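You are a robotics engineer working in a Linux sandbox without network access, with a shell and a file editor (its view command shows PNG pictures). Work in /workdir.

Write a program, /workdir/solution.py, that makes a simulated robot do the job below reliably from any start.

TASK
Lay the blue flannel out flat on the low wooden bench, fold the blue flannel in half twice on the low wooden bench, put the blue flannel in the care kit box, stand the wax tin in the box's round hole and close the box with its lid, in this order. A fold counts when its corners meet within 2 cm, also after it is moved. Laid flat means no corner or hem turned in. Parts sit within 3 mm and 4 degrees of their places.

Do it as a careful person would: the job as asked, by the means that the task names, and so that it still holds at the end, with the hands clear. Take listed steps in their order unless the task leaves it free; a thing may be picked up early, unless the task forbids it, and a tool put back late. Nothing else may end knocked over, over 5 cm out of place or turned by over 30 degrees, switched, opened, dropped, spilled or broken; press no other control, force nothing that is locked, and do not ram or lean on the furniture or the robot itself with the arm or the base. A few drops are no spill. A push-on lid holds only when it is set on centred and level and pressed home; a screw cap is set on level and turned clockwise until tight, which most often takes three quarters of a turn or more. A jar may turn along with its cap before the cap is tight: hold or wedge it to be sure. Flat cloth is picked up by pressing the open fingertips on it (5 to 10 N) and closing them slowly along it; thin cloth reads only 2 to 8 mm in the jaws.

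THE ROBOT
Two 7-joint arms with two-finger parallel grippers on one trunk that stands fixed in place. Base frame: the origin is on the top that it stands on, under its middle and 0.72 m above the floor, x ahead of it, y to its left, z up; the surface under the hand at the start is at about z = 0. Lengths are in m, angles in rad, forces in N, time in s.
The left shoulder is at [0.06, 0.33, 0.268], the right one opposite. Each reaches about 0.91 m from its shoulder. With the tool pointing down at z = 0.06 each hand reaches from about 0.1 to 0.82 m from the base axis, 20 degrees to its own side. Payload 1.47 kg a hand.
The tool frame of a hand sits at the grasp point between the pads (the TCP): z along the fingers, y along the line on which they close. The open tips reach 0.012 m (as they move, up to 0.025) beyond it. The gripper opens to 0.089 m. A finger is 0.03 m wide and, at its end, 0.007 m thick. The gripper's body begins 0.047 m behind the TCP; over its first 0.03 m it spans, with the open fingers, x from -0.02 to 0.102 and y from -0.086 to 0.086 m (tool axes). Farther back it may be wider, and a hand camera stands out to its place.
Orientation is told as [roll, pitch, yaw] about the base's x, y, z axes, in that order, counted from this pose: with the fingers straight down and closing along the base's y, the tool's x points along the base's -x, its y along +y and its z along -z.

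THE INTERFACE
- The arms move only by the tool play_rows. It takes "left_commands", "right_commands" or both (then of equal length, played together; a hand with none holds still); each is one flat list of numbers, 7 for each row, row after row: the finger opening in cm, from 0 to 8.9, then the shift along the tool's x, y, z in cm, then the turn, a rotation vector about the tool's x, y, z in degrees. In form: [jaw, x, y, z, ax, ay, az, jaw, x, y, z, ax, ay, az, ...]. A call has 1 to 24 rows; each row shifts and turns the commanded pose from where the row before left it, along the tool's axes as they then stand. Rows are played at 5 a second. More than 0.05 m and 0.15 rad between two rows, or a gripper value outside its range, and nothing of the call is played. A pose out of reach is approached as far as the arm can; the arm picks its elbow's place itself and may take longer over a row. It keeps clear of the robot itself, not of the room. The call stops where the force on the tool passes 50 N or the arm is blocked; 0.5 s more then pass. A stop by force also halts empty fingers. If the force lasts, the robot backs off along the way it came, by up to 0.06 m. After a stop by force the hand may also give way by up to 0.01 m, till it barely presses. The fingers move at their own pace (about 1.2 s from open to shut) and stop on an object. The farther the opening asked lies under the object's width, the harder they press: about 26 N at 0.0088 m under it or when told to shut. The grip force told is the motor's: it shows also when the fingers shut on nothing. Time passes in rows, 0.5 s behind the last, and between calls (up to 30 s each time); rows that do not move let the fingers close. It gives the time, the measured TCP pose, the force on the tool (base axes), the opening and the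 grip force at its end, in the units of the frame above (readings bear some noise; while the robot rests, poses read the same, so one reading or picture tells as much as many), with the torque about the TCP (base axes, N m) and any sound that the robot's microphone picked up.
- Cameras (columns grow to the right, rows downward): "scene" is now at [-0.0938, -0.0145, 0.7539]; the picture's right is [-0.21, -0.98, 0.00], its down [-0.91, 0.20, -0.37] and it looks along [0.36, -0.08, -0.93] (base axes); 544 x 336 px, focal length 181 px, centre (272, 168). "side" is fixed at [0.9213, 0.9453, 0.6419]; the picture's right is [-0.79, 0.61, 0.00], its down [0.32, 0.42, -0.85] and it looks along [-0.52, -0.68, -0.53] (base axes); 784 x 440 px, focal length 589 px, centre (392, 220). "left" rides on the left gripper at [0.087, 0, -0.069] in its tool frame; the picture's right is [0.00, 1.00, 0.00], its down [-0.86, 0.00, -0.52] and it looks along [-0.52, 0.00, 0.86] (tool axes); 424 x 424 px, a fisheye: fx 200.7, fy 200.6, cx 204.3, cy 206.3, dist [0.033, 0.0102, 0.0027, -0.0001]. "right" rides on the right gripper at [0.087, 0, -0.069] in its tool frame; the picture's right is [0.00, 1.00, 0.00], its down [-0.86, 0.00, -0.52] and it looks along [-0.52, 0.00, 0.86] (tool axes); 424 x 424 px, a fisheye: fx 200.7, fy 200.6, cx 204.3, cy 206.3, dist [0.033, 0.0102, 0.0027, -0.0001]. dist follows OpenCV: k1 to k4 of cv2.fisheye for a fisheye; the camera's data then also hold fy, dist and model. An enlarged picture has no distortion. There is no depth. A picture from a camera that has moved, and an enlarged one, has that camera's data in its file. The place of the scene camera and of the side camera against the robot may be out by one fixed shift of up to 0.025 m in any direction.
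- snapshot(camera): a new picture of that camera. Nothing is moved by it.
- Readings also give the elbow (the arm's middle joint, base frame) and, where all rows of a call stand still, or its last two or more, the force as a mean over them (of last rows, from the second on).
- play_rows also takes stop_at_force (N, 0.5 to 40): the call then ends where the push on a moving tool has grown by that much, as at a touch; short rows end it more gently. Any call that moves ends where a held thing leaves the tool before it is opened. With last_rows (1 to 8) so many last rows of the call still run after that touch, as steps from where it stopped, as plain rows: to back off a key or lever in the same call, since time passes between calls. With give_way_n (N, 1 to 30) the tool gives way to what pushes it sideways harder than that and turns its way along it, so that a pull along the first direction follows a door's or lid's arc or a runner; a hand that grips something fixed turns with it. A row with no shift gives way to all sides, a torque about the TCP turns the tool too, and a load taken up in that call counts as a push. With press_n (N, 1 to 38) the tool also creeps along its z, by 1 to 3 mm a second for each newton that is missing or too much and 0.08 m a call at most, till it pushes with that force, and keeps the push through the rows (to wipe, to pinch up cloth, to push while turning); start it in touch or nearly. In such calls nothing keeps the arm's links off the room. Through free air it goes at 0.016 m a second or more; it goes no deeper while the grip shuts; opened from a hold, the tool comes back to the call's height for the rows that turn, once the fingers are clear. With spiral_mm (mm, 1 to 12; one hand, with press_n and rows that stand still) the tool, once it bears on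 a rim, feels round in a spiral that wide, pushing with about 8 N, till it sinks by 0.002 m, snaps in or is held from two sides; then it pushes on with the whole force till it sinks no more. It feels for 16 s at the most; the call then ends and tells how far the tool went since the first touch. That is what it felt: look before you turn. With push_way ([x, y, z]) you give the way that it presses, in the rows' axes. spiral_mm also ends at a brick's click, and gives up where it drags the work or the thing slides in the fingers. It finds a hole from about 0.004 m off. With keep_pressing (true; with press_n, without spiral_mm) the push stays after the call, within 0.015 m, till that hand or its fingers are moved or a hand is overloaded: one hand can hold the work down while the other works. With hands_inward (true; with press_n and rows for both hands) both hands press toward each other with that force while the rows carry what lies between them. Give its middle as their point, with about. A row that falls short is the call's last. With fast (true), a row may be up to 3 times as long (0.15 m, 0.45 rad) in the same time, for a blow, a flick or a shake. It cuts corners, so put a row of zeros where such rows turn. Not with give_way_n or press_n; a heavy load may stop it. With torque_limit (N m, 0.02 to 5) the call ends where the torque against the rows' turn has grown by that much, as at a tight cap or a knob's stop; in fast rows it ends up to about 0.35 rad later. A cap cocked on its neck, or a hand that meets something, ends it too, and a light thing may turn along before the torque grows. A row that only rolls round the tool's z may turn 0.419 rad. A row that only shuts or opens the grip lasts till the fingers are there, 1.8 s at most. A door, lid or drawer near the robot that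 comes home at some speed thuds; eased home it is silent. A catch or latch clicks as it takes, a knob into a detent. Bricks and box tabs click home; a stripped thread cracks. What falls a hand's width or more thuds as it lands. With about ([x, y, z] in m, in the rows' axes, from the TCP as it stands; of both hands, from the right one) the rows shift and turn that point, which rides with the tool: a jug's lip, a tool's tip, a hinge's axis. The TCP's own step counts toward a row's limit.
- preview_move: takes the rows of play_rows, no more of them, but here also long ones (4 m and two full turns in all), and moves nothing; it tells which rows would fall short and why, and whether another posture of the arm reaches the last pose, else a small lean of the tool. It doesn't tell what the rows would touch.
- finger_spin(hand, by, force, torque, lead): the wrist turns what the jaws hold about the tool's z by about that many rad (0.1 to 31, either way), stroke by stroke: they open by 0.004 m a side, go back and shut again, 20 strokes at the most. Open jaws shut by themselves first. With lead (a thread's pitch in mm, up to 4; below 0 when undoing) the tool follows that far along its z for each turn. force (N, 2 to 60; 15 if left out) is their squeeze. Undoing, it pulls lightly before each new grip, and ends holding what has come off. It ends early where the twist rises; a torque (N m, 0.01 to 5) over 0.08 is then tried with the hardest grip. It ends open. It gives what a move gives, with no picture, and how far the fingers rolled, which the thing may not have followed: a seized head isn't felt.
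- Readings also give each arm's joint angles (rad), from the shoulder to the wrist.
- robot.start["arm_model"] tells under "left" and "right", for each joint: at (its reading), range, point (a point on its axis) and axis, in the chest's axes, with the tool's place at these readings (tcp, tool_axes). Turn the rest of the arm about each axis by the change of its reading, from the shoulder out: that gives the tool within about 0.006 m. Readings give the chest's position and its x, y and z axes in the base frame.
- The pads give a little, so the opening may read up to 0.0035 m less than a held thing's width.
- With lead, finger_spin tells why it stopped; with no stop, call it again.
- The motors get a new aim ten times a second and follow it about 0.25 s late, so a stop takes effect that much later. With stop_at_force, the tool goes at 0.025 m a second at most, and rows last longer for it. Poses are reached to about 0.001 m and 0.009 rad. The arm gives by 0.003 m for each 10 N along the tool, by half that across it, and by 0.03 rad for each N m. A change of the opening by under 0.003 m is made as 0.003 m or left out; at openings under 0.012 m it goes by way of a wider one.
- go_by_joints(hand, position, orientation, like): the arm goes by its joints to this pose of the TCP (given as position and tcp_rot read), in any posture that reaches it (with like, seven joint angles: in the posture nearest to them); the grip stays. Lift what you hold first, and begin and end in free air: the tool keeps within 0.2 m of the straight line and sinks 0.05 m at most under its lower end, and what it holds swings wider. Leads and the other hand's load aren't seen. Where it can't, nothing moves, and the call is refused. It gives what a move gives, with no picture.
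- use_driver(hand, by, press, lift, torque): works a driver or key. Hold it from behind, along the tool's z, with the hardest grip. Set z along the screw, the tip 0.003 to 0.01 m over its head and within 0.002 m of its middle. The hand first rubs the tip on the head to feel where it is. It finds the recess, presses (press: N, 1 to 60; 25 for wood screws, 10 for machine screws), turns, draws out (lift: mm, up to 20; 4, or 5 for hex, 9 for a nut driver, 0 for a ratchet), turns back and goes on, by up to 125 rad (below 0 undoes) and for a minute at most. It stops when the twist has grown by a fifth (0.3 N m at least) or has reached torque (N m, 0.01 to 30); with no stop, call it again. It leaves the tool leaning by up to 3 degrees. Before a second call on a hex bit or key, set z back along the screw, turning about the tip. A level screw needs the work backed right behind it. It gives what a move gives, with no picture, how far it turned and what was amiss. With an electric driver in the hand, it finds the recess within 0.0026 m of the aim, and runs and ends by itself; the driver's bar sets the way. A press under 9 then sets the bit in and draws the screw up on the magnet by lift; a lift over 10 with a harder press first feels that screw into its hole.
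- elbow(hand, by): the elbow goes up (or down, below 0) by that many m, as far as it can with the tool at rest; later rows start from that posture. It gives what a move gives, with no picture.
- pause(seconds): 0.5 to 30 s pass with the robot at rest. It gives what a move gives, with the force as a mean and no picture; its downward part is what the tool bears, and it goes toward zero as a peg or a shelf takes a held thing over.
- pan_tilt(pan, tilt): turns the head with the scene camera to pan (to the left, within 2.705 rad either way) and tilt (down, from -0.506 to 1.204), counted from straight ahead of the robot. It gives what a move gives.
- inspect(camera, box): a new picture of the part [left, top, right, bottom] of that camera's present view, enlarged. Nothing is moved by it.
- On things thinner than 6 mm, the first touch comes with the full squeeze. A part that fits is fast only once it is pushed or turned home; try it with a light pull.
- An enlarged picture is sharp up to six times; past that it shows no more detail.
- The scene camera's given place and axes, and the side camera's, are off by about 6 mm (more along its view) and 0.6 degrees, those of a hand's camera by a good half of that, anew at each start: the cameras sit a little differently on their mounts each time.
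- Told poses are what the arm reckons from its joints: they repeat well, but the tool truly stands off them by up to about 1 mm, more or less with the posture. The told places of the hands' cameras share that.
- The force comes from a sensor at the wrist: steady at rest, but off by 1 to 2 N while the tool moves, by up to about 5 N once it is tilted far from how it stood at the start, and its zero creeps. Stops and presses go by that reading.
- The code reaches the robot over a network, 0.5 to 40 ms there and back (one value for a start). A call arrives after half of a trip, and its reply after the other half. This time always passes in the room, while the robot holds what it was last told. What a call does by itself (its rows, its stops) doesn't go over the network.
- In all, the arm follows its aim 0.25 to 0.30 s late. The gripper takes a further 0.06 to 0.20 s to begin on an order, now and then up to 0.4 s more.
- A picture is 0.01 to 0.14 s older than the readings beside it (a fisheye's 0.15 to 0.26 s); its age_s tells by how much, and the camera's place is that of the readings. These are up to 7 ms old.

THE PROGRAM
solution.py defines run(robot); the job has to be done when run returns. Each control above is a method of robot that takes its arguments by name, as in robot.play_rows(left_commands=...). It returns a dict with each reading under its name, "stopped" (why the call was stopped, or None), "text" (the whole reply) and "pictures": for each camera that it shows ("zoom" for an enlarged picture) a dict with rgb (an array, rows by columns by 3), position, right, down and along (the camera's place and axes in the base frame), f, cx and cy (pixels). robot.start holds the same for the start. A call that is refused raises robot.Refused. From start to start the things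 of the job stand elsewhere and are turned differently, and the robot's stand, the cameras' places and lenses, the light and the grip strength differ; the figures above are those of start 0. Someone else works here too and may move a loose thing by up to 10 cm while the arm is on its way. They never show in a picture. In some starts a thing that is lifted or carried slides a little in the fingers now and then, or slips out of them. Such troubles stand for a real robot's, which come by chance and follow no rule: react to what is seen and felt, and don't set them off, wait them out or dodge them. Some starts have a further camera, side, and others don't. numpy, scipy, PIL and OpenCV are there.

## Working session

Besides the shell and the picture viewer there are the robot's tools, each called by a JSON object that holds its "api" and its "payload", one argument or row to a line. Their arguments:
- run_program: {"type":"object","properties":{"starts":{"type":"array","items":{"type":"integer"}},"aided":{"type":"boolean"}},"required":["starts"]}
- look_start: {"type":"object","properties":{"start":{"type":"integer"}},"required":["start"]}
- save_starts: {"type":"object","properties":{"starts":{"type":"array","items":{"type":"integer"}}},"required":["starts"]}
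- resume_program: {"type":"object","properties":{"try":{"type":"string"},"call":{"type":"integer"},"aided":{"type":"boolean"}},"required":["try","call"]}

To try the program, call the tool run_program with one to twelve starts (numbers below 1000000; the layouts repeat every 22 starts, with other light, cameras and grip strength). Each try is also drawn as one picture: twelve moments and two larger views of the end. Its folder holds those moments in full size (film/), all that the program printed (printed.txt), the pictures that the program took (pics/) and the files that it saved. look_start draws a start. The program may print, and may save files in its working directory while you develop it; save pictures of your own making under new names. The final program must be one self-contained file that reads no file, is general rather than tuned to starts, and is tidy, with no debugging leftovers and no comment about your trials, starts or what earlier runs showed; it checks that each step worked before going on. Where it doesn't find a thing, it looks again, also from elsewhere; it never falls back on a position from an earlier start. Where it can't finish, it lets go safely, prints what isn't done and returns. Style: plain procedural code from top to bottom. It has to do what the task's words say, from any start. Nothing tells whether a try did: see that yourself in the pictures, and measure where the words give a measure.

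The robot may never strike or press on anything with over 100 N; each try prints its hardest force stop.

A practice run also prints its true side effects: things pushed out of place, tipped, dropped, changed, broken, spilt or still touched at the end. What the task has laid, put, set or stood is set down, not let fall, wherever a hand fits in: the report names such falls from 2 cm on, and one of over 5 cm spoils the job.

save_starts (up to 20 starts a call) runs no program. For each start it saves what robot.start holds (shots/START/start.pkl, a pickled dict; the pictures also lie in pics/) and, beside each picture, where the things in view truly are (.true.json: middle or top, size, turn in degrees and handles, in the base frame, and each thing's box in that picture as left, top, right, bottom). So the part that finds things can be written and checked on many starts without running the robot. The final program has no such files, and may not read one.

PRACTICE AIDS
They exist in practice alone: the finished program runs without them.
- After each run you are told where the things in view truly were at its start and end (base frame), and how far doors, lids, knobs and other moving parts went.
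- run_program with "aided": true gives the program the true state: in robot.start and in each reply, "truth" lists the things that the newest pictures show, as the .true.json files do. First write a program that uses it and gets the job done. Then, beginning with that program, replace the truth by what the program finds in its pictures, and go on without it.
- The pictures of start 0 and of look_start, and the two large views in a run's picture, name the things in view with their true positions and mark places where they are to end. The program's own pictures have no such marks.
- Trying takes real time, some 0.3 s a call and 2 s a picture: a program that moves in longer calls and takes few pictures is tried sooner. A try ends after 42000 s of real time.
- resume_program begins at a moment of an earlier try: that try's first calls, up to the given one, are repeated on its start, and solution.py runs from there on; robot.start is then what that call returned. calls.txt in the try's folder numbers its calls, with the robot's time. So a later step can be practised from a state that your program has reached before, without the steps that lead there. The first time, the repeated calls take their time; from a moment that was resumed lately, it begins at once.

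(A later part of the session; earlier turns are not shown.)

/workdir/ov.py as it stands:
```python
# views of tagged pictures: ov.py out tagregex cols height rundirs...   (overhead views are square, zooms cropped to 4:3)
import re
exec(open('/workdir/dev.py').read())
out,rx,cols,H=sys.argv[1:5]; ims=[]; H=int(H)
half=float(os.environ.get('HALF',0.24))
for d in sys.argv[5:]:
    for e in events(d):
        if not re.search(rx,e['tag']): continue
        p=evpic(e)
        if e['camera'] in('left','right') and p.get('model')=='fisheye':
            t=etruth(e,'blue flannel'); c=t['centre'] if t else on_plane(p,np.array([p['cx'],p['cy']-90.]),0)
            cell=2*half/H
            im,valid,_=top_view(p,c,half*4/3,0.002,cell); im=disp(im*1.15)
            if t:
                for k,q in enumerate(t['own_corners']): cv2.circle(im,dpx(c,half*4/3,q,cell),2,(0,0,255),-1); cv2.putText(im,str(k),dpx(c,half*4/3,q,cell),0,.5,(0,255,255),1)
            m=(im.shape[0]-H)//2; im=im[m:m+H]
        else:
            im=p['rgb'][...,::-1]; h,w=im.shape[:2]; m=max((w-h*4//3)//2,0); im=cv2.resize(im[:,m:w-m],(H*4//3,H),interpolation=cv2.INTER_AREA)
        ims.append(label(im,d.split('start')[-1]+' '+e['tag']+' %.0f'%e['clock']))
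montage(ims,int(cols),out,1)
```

View /workdir/v/a.png

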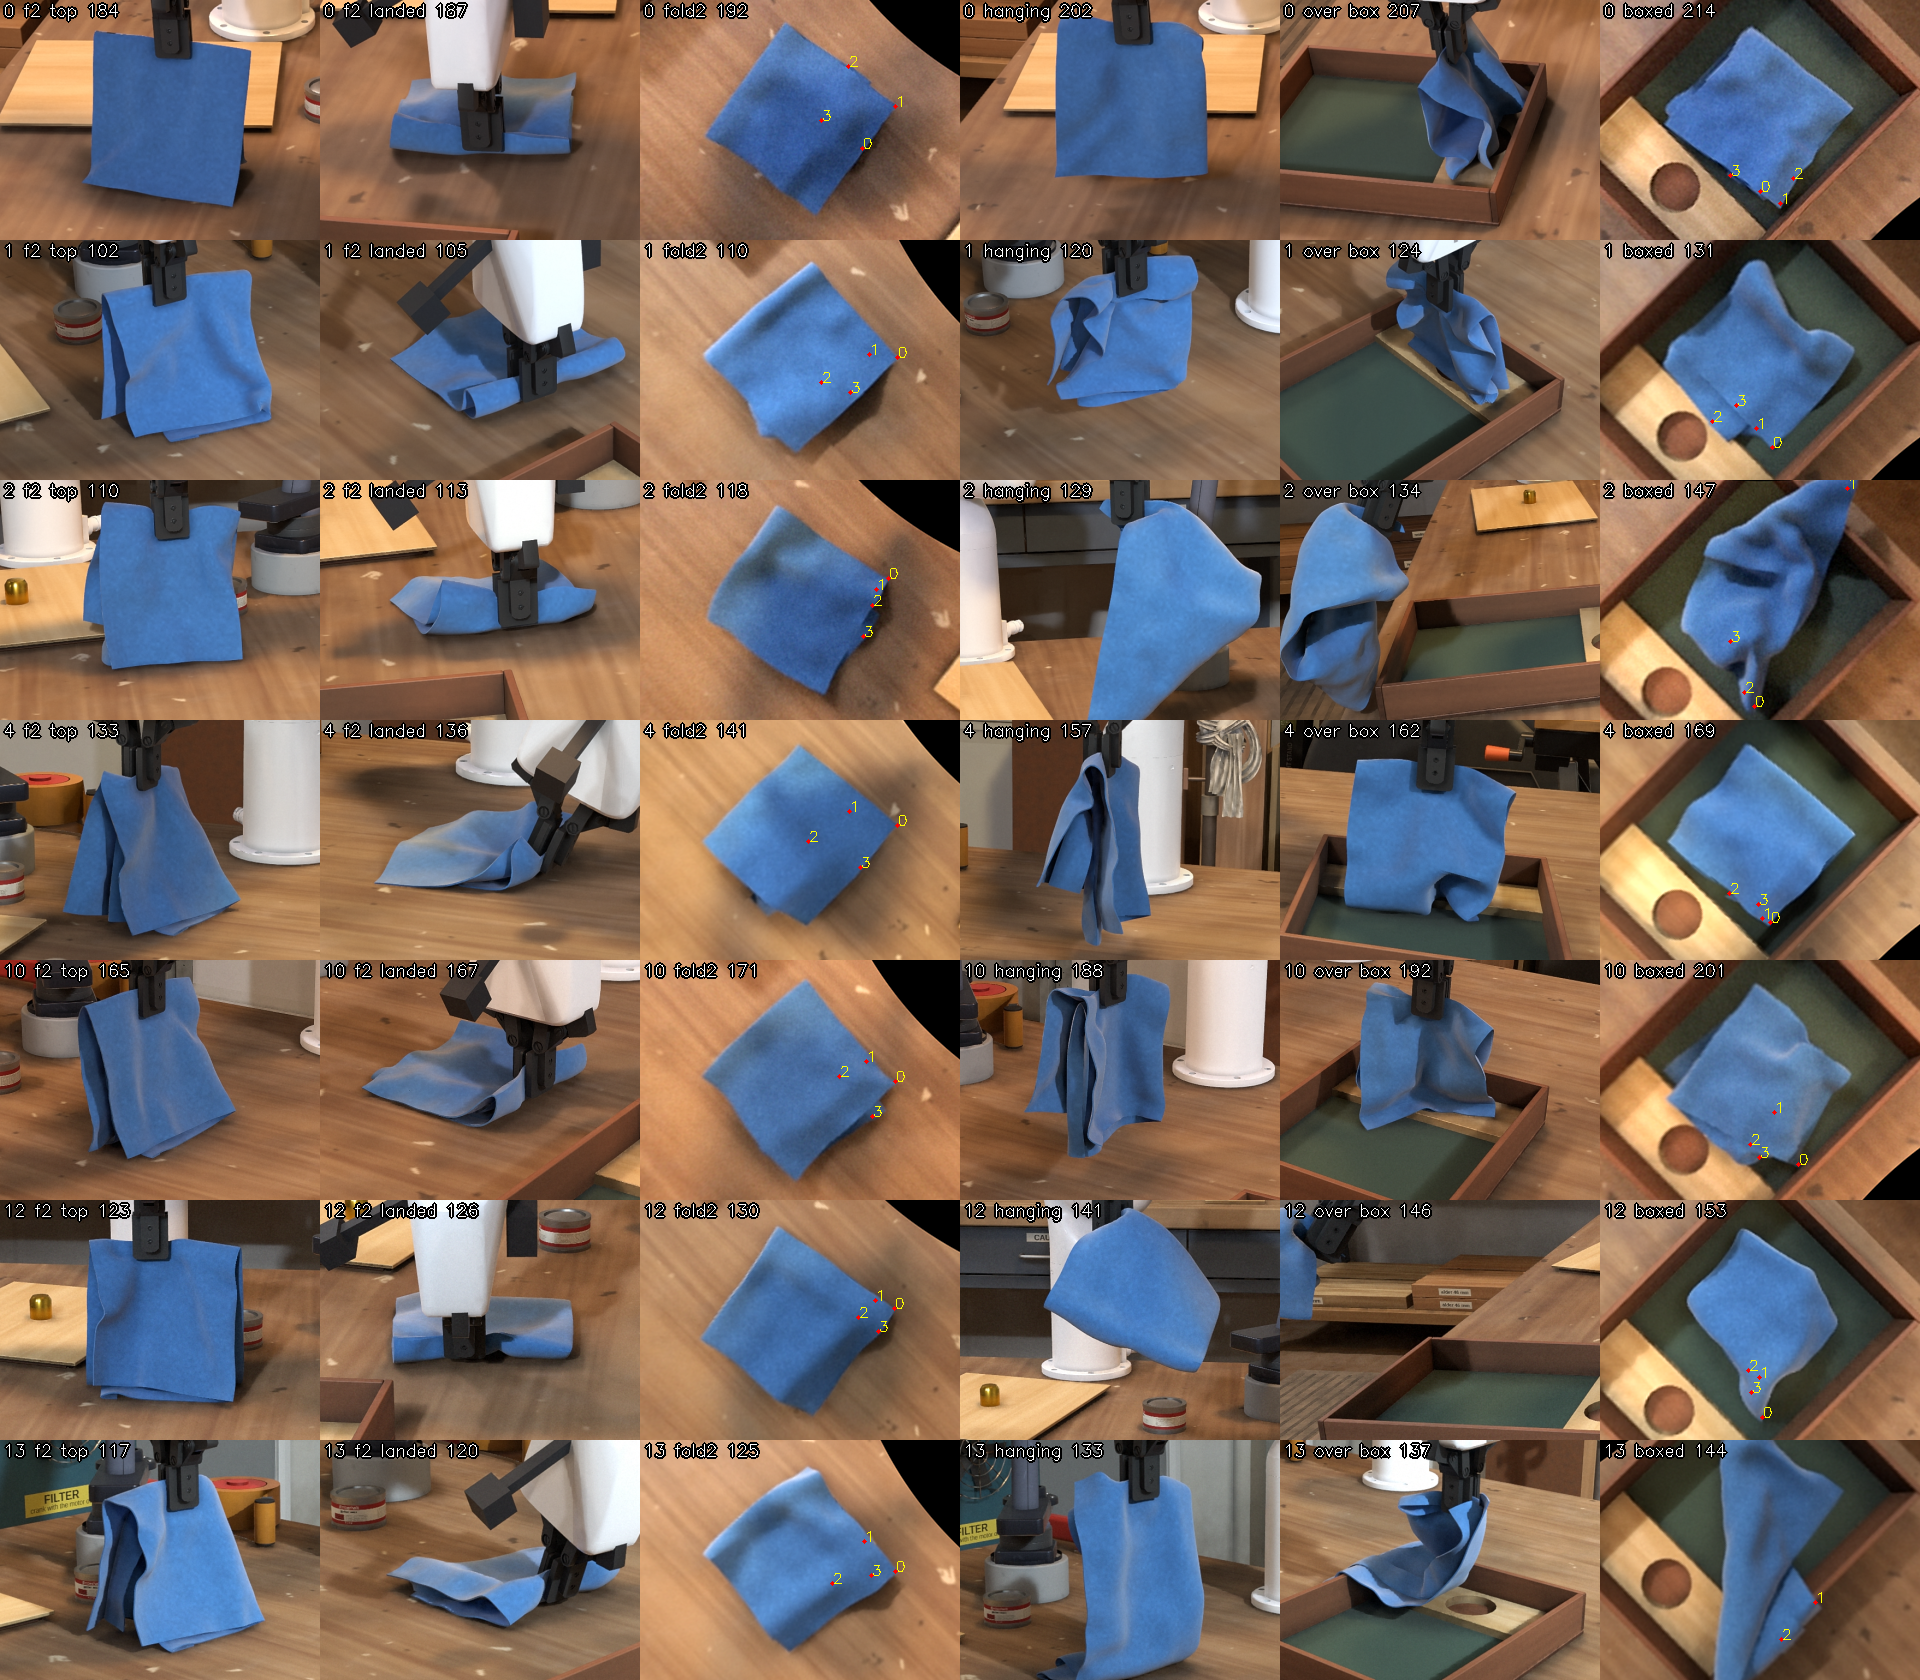

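```bash
cd /workdir && HALF=0.22 python3 ov.py v/a.png 'again|taut|laid$|^flat' 6 240 runs/007_start{0,7,10,2,12}; grep -hE "fell short|stopped " -A3 runs/007_start{5,11,8}/log.txt | cut -c1-260 | head -24;  grep -h straightened runs/007_start{0,5}/log.txt | cut -c1-330 | head -5
```

```text
[  90.6   737] stopped stopped in row 11 (left hand): the arm was blocked (arm near the other arm); the commanded pose is now the measured one
[  90.6   738] f1 landed true [[0.271, -0.017, 0.001], [0.482, 0.185, 0.002], [0.47, 0.211, 0.001], [0.251, 0.008, 0.001]] 0.031 0.48
--
[ 100.5   809] fell short left [ 0.3247  0.3282  0.1    -2.2026  0.      0.      0.03  ] clock: 100.5
left_position: [0.3275, 0.3257, 0.0377]
left_tcp_rot: [0.4, -0.002, -2.203]
left_wrist_force: [-0.1, -0.2, -0.6]
--
[ 102.1   820] fell short left [ 0.3753  0.4275  0.2    -2.2026 -0.      0.      0.03  ] clock: 102.1
left_position: [0.3271, 0.3265, 0.0378]
left_tcp_rot: [0.4, -0.002, -2.201]
left_wrist_force: [0.0, -0.3, 0.4]
--
[ 151.7  1146] fell short right [ 0.2729  0.0906  0.007  -2.8039 -0.      0.      0.035 ] clock: 151.7
left_position: [0.3202, 0.2204, 0.0584]
left_tcp_rot: [0.061, -0.131, 1.885]
left_wrist_force: [3.0, 10.7, -43.7]
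--
[ 156.0  1175] stopped stopped in row 6 (left hand): the force on the tool passed its limit at 60 N (the readings are from after the stop) (hand on the other arm); the commanded pose is now the measured one
[ 156.0  1176] lost true [[0.251, 0.099, 0.001], [0.369, 0.126, 0.002], [0.306, 0.19, 0.009], [0.348, 0.26, 0.012]] 0.038 0.28
[ 158.4  1185] flat corners [[0.2428, 0.1486], [0.3389, 0.0268], [0.4452, 0.1031], [0.3573, 0.2793]] sides [0.1738 0.1551 0.1308 0.1968] area 0.025266 True true [[0.251, 0.099, 0.001], [0.369, 0.126, 0.002], [0.306, 0.19, 0.009], [0.348, 0.26, 0.012]] 0.28 0.0
[   2.9     6] straightened left [-0.995, -0.398, 0.513, 2.166, 0.201, 1.326, 2.578] [np.float64(-0.30104876285656146), -0.45, 0, 2.5, 0, 1.1, np.float64(2.339543890733232)] [-0.316, -0.475, 0.012, 2.499, 0.009, 1.119, 2.334] [ 0.3754  0.4279  0.2003 -0.501  -0.0035  0.0019  0.089 ] [ 0.375   0.4279  0.2001 -0.499  -0.0018  0.00
[  54.8   423] straightened right [0.677, 0.314, 0.784, 2.061, -0.29, 0.876, 1.747] [np.float64(0.09765048214268018), -0.45, 0, 2.5, 0, 1.1, np.float64(0.2232461357357236)] [0.108, -0.485, -0.007, 2.506, -0.007, 1.121, 0.229] [ 0.3865 -0.298   0.201  -3.2672  0.0032  0.0016  0.04  ] [ 0.3865 -0.298   0.201  -3.2662 -0.0022 -0.00
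[   2.9     8] straightened left [-1.004, -0.417, 0.332, 2.065, 0.133, 1.475, 2.431] [np.float64(-0.2996061375623166), -0.45, 0, 2.5, 0, 1.1, np.float64(2.34097651599331)] [-0.319, -0.478, 0.021, 2.503, 0.003, 1.117, 2.34] [ 0.3751  0.4273  0.1997 -0.501   0.0059  0.0025  0.089 ] [ 0.3751  0.4269  0.1996 -0.501   0.0059  0.0025 
[  54.5   402] straightened right [0.506, 0.319, 0.935, 2.112, -0.332, 0.867, 1.63] [np.float64(0.10023057130460007), -0.45, 0, 2.5, 0, 1.1, np.float64(0.0936354177093901)] [0.093, -0.469, 0.01, 2.494, -0.002, 1.122, 0.094] [ 0.3889 -0.2969  0.2007 -3.135  -0.001   0.005   0.04  ] [ 0.389  -0.2971  0.2003 -3.135  -0.007   0.003 
[  67.1   461] straightened right [0.796, 0.215, 0.682, 2.159, -0.183, 0.82, 0.08] [np.float64(0.0967407493534468), -0.45, 0, 2.5, 0, 1.1, np.float64(-1.4058519042363462)] [0.119, -0.475, -0.019, 2.501, -0.012, 1.121, -1.396] [ 0.3878 -0.2982  0.1998 -1.639   0.0003  0.005   0.    ] [ 0.3877 -0.2981  0.1996 -1.639  -0.0017  0.00
```

View /workdir/v/a.png

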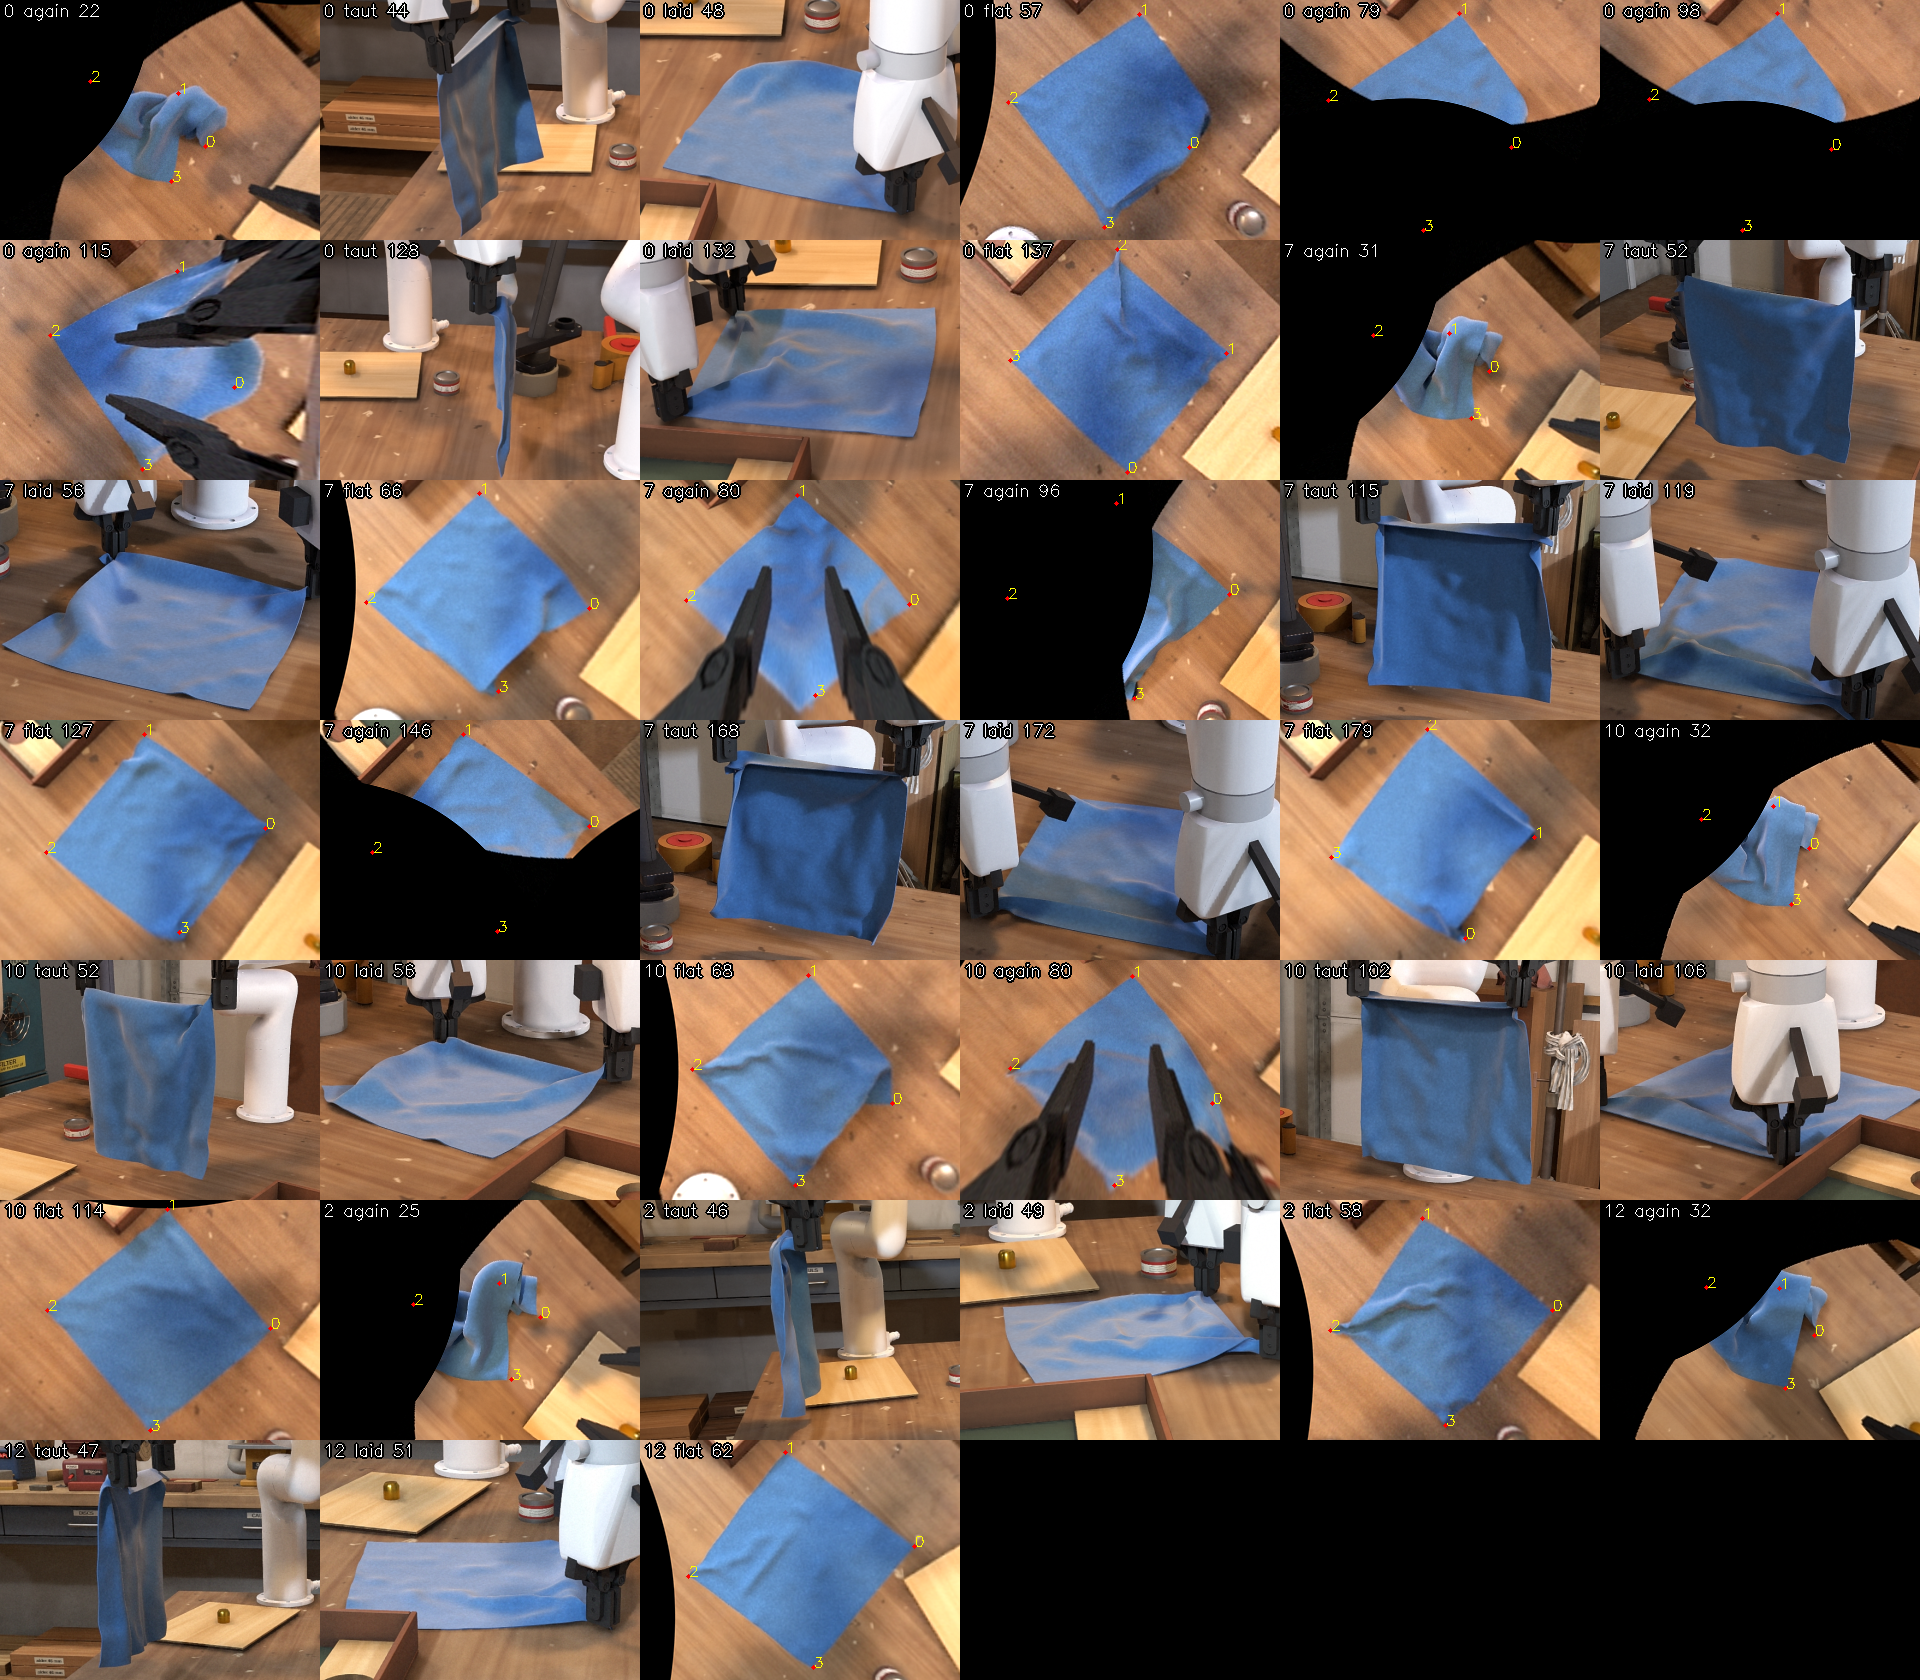

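```bash
cd /workdir; ls; wc -l src/*.py; cat build.py
```

```text
build.py
dev.py
geo.py
m.py
mock.py
ov.py
pics
runs
shots
solution.py
src
start0
t_fold.py
tools_ov.py
v
   90 src/base.py
  165 src/clothact.py
  125 src/clothvis.py
   39 src/devlog.py
   45 src/e1.py
   30 src/e2.py
  108 src/e3.py
   20 src/e4.py
  155 src/e5.py
   22 src/head.py
  232 src/motion.py
   59 src/plan.py
  125 src/vis.py
 1215 total
import sys,pickle,ast
main=sys.argv[1]; starts=[int(a) for a in sys.argv[2:]]
import os
parts=['head','devlog','vis','clothvis','motion','plan']+[p for p in ('rigid','clothact','rigidact') if os.path.exists(f'/workdir/src/{p}.py')]+[main]
s='\n'.join(open(f'/workdir/src/{p}.py').read() for p in parts)
s=s.replace('XORDER',str([pickle.load(open(f'/workdir/shots/{i}/start.pkl','rb'))['left_position'] for i in starts]))
ast.parse(s); open('/workdir/solution.py','w').write(s)
```

```bash
cd /workdir; cat src/head.py src/devlog.py src/vis.py src/clothvis.py
```

```text
from itertools import combinations, product

import cv2
import numpy as np
from scipy.ndimage import gaussian_filter1d, map_coordinates, maximum_filter1d
from scipy.optimize import least_squares
from scipy.spatial.transform import Rotation as Rot

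HALF_PX = 0.5
HANDS = ("left", "right")
SHOULDER = {"left": np.array([0.06, 0.33]), "right": np.array([0.06, -0.33])}
FINGERS_DOWN = np.diag([-1.0, 1.0, -1.0])
TIP = 0.025                      # the shut fingertips lie this far beyond the TCP
OPEN = 0.089
SIDE = 0.295                     # of the square flannel

ROBOT = {}                       # the robot and its newest readings
JAW = {"left": OPEN, "right": OPEN}


class Trouble(Exception):
    """A step that could not be finished."""

import pickle, time, traceback
np.set_printoptions(precision=4, suppress=True, linewidth=200)
EVENTS = []
TAG = [""]
T0 = time.time()

def log(*a):
    with open("log.txt", "a") as f:
        print(f"[{ROBOT.get('clock', 0):6.1f} {time.time() - T0:5.0f}]", *a, file=f)

def note_picture(pic):
    EVENTS.append({"tag": TAG[0], "camera": pic["camera"], "position": pic["position"], "cx": pic["cx"], "clock": ROBOT["clock"], "truth": ROBOT.get("truth"),
                   "mount": {k: v.copy() for k, v in MOUNT.items()}, "pose": {h: measured(h) for h in HANDS}})
    pickle.dump(EVENTS, open("events.pkl", "wb"))

def truth(name):
    for e in [ROBOT] + EVENTS[::-1] + [ROBOT["robot"].start]:
        for t in e.get("truth") or []:
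            if t["name"] == name:
                return t

def show(tag, *hands):
    for h in hands or HANDS:
        log(tag, h, measured(h), "F", ROBOT[h + "_wrist_force"], "w", ROBOT[h + "_grip_width"], ROBOT[h + "_grasp_force"], "q", ROBOT[h + "_joint angles"])

def spy(tag, point, size=0.2):
    start = ROBOT["robot"].start["pictures"]
    if "side" not in start:
        return
    TAG[0] = tag
    pic = start["side"]
    u, v = project(pic, point)
    r = size * pic["f"] / np.linalg.norm(point - pic["position"])
    box = np.clip([u - r, v - r * 0.56, u + r, v + r * 0.56], 0, [784, 440, 784, 440])
    if box[2] - box[0] > 20 and box[3] - box[1] > 10:
        picture("side", box)
    t = truth("blue flannel")
    log(tag, "true", t["own_corners"], t["top_z"], t["lies_open"])

# ---------------------------------------------------------------- cameras

MOUNT = {"left": np.zeros(6), "right": np.zeros(6)}


def frame(pic, mount=None):
    """Place and axes (columns: right, down, along) of a picture's camera, with the mount's error taken out."""
    axes = np.stack([pic["right"], pic["down"], pic["along"]], 1)
    if mount is None:
        mount = MOUNT.get(pic.get("camera"), np.zeros(6))
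    return pic["position"] + axes @ mount[:3], axes @ Rot.from_rotvec(mount[3:]).as_matrix()


def bend(pic, t):
    k = pic["dist"]
    return t * (1 + k[0] * t**2 + k[1] * t**4 + k[2] * t**6 + k[3] * t**8)


def project(pic, points, mount=None):
    eye, axes = frame(pic, mount)
    d = (np.asarray(points, float) - eye) @ axes
    if pic.get("model") == "fisheye":
        r = np.hypot(d[..., 0], d[..., 1]) + 1e-12
        scale = bend(pic, np.arctan2(r, d[..., 2])) / r
    else:
        scale = 1 / np.maximum(d[..., 2], 1e-6)
    return d[..., :2] * scale[..., None] * [pic["f"], pic.get("fy", pic["f"])] + [pic["cx"] - HALF_PX, pic["cy"] - HALF_PX]


def rays(pic, pixels, mount=None):
    eye, axes = frame(pic, mount)
    xy = (np.asarray(pixels, float) - [pic["cx"] - HALF_PX, pic["cy"] - HALF_PX]) / [pic["f"], pic.get("fy", pic["f"])]
    if pic.get("model") == "fisheye":
        r = np.linalg.norm(xy, axis=-1, keepdims=True) + 1e-12
        grid = np.linspace(0, 1.5, 600)
        xy = xy / r * np.tan(np.interp(r, bend(pic, grid), grid))
    d = np.concatenate([xy, np.ones_like(xy[..., :1])], -1) @ axes.T
    return eye, d / np.linalg.norm(d, axis=-1, keepdims=True)


def on_plane(pic, pixels, z, mount=None):
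    eye, d = rays(pic, pixels, mount)
    return eye + d * ((z - eye[2]) / d[..., 2:])


def clear_view(pic, pixels):
    """Which pixels show the room, and not the gripper or the lens's rim."""
    u, v = pixels[..., 0], pixels[..., 1]
    h, w = pic["rgb"].shape[:2]
    ok = (u >= 1) & (v >= 1) & (u <= w - 2) & (v <= h - 2)
    if pic.get("model") == "fisheye":
        ok &= (np.hypot(u - pic["cx"], v - pic["cy"]) < 212) & (v < pic["cy"] + 22)
    return ok


def top_view(pic, centre, half, z, cell=0.001):
    """The picture laid on the plane at height z: image (rows along x, columns along y), valid mask, cell centres."""
    steps = (np.arange(int(round(2 * half / cell))) + 0.5) * cell - half
    x, y = np.meshgrid(centre[0] + steps, centre[1] + steps, indexing="ij")
    points = np.stack([x, y, np.full_like(x, z)], -1)
    uv = project(pic, points).astype(np.float32)
    image = cv2.remap(np.ascontiguousarray(pic["rgb"], np.float32), uv[..., 0], uv[..., 1], cv2.INTER_CUBIC)
    return np.clip(image, 0, 255), clear_view(pic, uv), points


def peak_offset(a, b, c):
    return 0.5 * (a - c) / min(a - 2 * b + c, -1e-9)


def long_edges(fine, valid):
    """Where a band-passed view shows the outlines of things, as against the small marks of the bench."""
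    strong = ((np.abs(fine) > 0.07) & valid).astype(np.uint8)
    _, labels, stats, _ = cv2.connectedComponentsWithStats(strong)
    long = np.maximum(stats[:, cv2.CC_STAT_WIDTH], stats[:, cv2.CC_STAT_HEIGHT]) > 35
    long[0] = False
    return long[labels]


def calibrate(camera, pics, centre):
    """Finds how the camera really sits on its hand, from the bench's marks seen with the hand turned different ways."""
    size, reach = 11, 15
    matches = []
    views = []
    for pic in pics:
        image, valid, points = top_view(pic, centre, 0.32, 0.0)
        grey = np.log(image.mean(2) + 8)
        fine = cv2.GaussianBlur(grey, (0, 0), 1.3) - cv2.GaussianBlur(grey, (0, 0), 6)
        valid &= np.linalg.norm(points[..., :2] - pic["position"][:2], axis=-1) < 1.3 * pic["position"][2]
        valid &= (image[..., 0] > image[..., 2]) & ~long_edges(fine, valid)
        views.append((fine, cv2.erode(valid.astype(np.uint8), np.ones((2 * size + 5,) * 2), borderValue=0)))
    for a, b in combinations(range(len(pics)), 2):
        both = views[a][1] & views[b][1]
        both[:size + reach] = both[-size - reach:] = both[:, :size + reach] = both[:, -size - reach:] = 0
        spots = cv2.goodFeaturesToTrack(views[a][0], 120, 0.001, 14, mask=both, blockSize=9)
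        for j, i in ([] if spots is None else spots[:, 0].astype(int)):
            patch = views[a][0][i - size:i + size + 1, j - size:j + size + 1]
            wide = size + reach
            score = cv2.matchTemplate(views[b][0][i - wide:i + wide + 1, j - wide:j + wide + 1], patch, cv2.TM_CCOEFF_NORMED)
            m, n = np.unravel_index(score.argmax(), score.shape)
            rivals = score[np.hypot(*(np.indices(score.shape) - [[[m]], [[n]]])) > 4.5].max()
            if score[m, n] < max(0.7, rivals + 0.15) or not (0 < m < 2 * reach and 0 < n < 2 * reach):
                continue
            shift = [m - reach + peak_offset(*score[m - 1:m + 2, n]), n - reach + peak_offset(*score[m, n - 1:n + 2]), 0]
            matches.append((a, b, project(pics[a], points[i, j]), project(pics[b], points[i, j] + 0.001 * np.array(shift))))
    if len(matches) < 20:
        return False
    index = np.array([m[:2] for m in matches])
    pixels = np.array([m[2:] for m in matches])

    def misfit(mount):
        seen = np.zeros((len(matches), 2, 2))
        for k, pic in enumerate(pics):
            seen[index == k] = on_plane(pic, pixels[index == k], 0.0, mount)[:, :2]
        return np.r_[(seen[:, 0] - seen[:, 1]).ravel() * 1000, mount[:3] * 100, mount[3:] * 60]

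    mount = np.zeros(6)
    for scale in (3.0, 1.0, 0.4):
        mount = least_squares(misfit, mount, loss="cauchy", f_scale=scale, x_scale=0.003).x
    agree = np.linalg.norm(misfit(mount)[:-6].reshape(-1, 2), axis=1) < 1.0
    log("calibration", len(matches), agree.sum(), np.median(np.abs(misfit(mount)[:-6])), mount * 1000)
    if agree.sum() < 15:
        return False
    MOUNT[camera] = mount
    return True

# ---------------------------------------------------------------- seeing the flannel

def tints(image):
    """Logarithms of green to red and of blue to green: colour, whatever the brightness."""
    image = cv2.GaussianBlur(image, (0, 0), 0.8) + 3
    return np.log(image[..., 1] / image[..., 0]), np.log(image[..., 2] / image[..., 1])


def cloth_mask(image, valid, least_blue=-0.13):
    """The flannel in a top view: the bluish patch that holds the most plain blue."""
    green, blue = tints(image)
    core = valid & (blue > 0.03) & (green + blue > 0.15) & (image[..., 2] > 25)
    loose = (valid & (blue > least_blue) & (green + blue > -0.12)).astype(np.uint8)
    count, labels = cv2.connectedComponents(cv2.morphologyEx(loose, cv2.MORPH_OPEN, np.ones((2, 2))) & loose, connectivity=4)
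    votes = np.bincount(labels[core], minlength=count)
    votes[0] = 0
    if votes.max() < 300:
        return np.zeros_like(loose)
    mask = cv2.dilate((labels == votes.argmax()).astype(np.uint8), np.ones((3, 3))) & loose
    outlines = cv2.findContours(mask, cv2.RETR_EXTERNAL, cv2.CHAIN_APPROX_NONE)[0]
    return cv2.drawContours(np.zeros_like(mask), [max(outlines, key=cv2.contourArea)], -1, 1, cv2.FILLED)


def outline_of(mask, points):
    """The outline of a mask in the base frame, counter-clockwise, a point every millimetre."""
    cells = max(cv2.findContours(mask, cv2.RETR_EXTERNAL, cv2.CHAIN_APPROX_NONE)[0], key=len)[:, 0]
    line = gaussian_filter1d(points[cells[:, 1], cells[:, 0], :2], 1.0, axis=0, mode="wrap")
    if cross(line, np.roll(line, -1, 0)).sum() < 0:
        line = line[::-1]
    line = np.vstack([line, line[:1]])
    run = np.r_[0, np.cumsum(np.linalg.norm(np.diff(line, axis=0), axis=1))]
    at = np.arange(0, run[-1], 0.001)
    return np.stack([np.interp(at, run, line[:, 0]), np.interp(at, run, line[:, 1])], 1)


def cross(a, b):
    return a[..., 0] * b[..., 1] - a[..., 1] * b[..., 0]


def unit(v):
    return np.asarray(v, float) / (np.linalg.norm(v) + 1e-12)


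def fit_line(points):
    """Middle, direction (from the first point to the last) and scatter of a run of points."""
    middle = points.mean(0)
    _, spread, axes = np.linalg.svd(points - middle, full_matrices=False)
    return middle, axes[0] * np.sign(axes[0] @ (points[-1] - points[0])), spread[1] / np.sqrt(len(points))


def meet(p, d, q, e):
    return p + d * cross(q - p, e) / (cross(d, e) + 1e-12)


def cloth_view(pic, centre, half=0.3, z=0.002):
    """What one picture shows of the flannel, or None."""
    image, valid, points = top_view(pic, centre, half, z)
    mask = cloth_mask(image, valid)
    if mask.sum() < 3000:
        return None
    rim = cv2.erode(valid.astype(np.uint8), np.ones((7, 7)), borderValue=0) == 0
    return {"pic": pic, "z": z, "image": image, "mask": mask, "points": points, "rim": rim, "outline": outline_of(mask, points),
            "whole": not (mask.astype(bool) & rim).any(), "area": mask.sum() * 1e-6, "centre": points[mask > 0][:, :2].mean(0)}


def sample(view, grid, xy):
    cells = np.round((np.asarray(xy) - view["points"][0, 0, :2]) / 0.001).astype(int).clip(0, len(grid) - 1)
    return grid[cells[..., 0], cells[..., 1]]


def tips_of(view):
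    """The pointed places of the outline, with what tells a true corner from the end of a fold."""
    line = view["outline"]
    count = len(line)
    back, ahead = line - np.roll(line, 9, 0), np.roll(line, -9, 0) - line
    turn = np.arctan2(cross(back, ahead), (back * ahead).sum(1))
    shade = cv2.GaussianBlur(np.log(view["image"][..., 2] + 8), (0, 0), 1.5)
    slope = np.hypot(*np.gradient(shade))
    depth = cv2.distanceTransform(view["mask"], cv2.DIST_L2, 3)
    tips = []
    for k in np.flatnonzero((turn > 0.65) & (turn == maximum_filter1d(turn, 17, mode="wrap"))):
        if sample(view, view["rim"], line[k]):
            continue
        sides = []
        for way in (1, -1):
            middle, direction, scatter = fit_line(line[(k + way * np.arange(3, 17)) % count])
            straight = 16
            for length in range(20, 64, 4):
                longer = fit_line(line[(k + way * np.arange(3, length + 1)) % count])
                if longer[2] > 0.0006:
                    break
                straight = length
                if length <= 32:
                    middle, direction, scatter = longer
            sides.append((middle, direction, straight))
        (p, d, run_d), (q, e, run_e) = sides
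        point = meet(p, d, q, e)
        blunt = np.linalg.norm(point - line[k])
        if blunt > 0.008:
            point = line[k]
        inside = (np.linalg.norm(view["points"][..., :2] - point, axis=-1) < 0.035) & (depth > 4)
        tips.append({"point": point, "inward": unit(d + e), "angle": np.degrees(np.arccos(np.clip(d @ e, -1, 1))), "blunt": blunt,
                     "straight": sorted([run_d, run_e]), "creased": np.percentile(slope[inside], 90) if inside.sum() > 20 else 0.1,
                     "along": k})
    return tips


def corners_of(view):
    """The four corners of a flannel that lies squarely, counter-clockwise, each from the two edges next to it."""
    line = view["outline"]
    rough = cv2.boxPoints(cv2.minAreaRect((line * 1000).astype(np.float32))).astype(float) / 1000
    if cross(rough[1] - rough[0], rough[2] - rough[1]) < 0:
        rough = rough[::-1]
    corners = []
    for k in range(4):
        ways = [unit(rough[(k + 1) % 4] - rough[k]), unit(rough[k - 1] - rough[k])]
        edges = []
        for way, inward in (ways, ways[::-1]):
            along, inside = (line - rough[k]) @ way, (line - rough[k]) @ inward
            near = (along > 0.018) & (along < 0.07) & (inside < np.minimum(0.8 * along, 0.035))
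            edges.append(fit_line(line[near])[:2] if near.sum() > 15 else (rough[k], way))
        point = meet(*edges[0], *edges[1])
        corners.append(point if np.linalg.norm(point - rough[k]) < 0.05 else rough[k])
    return np.array(corners)
```

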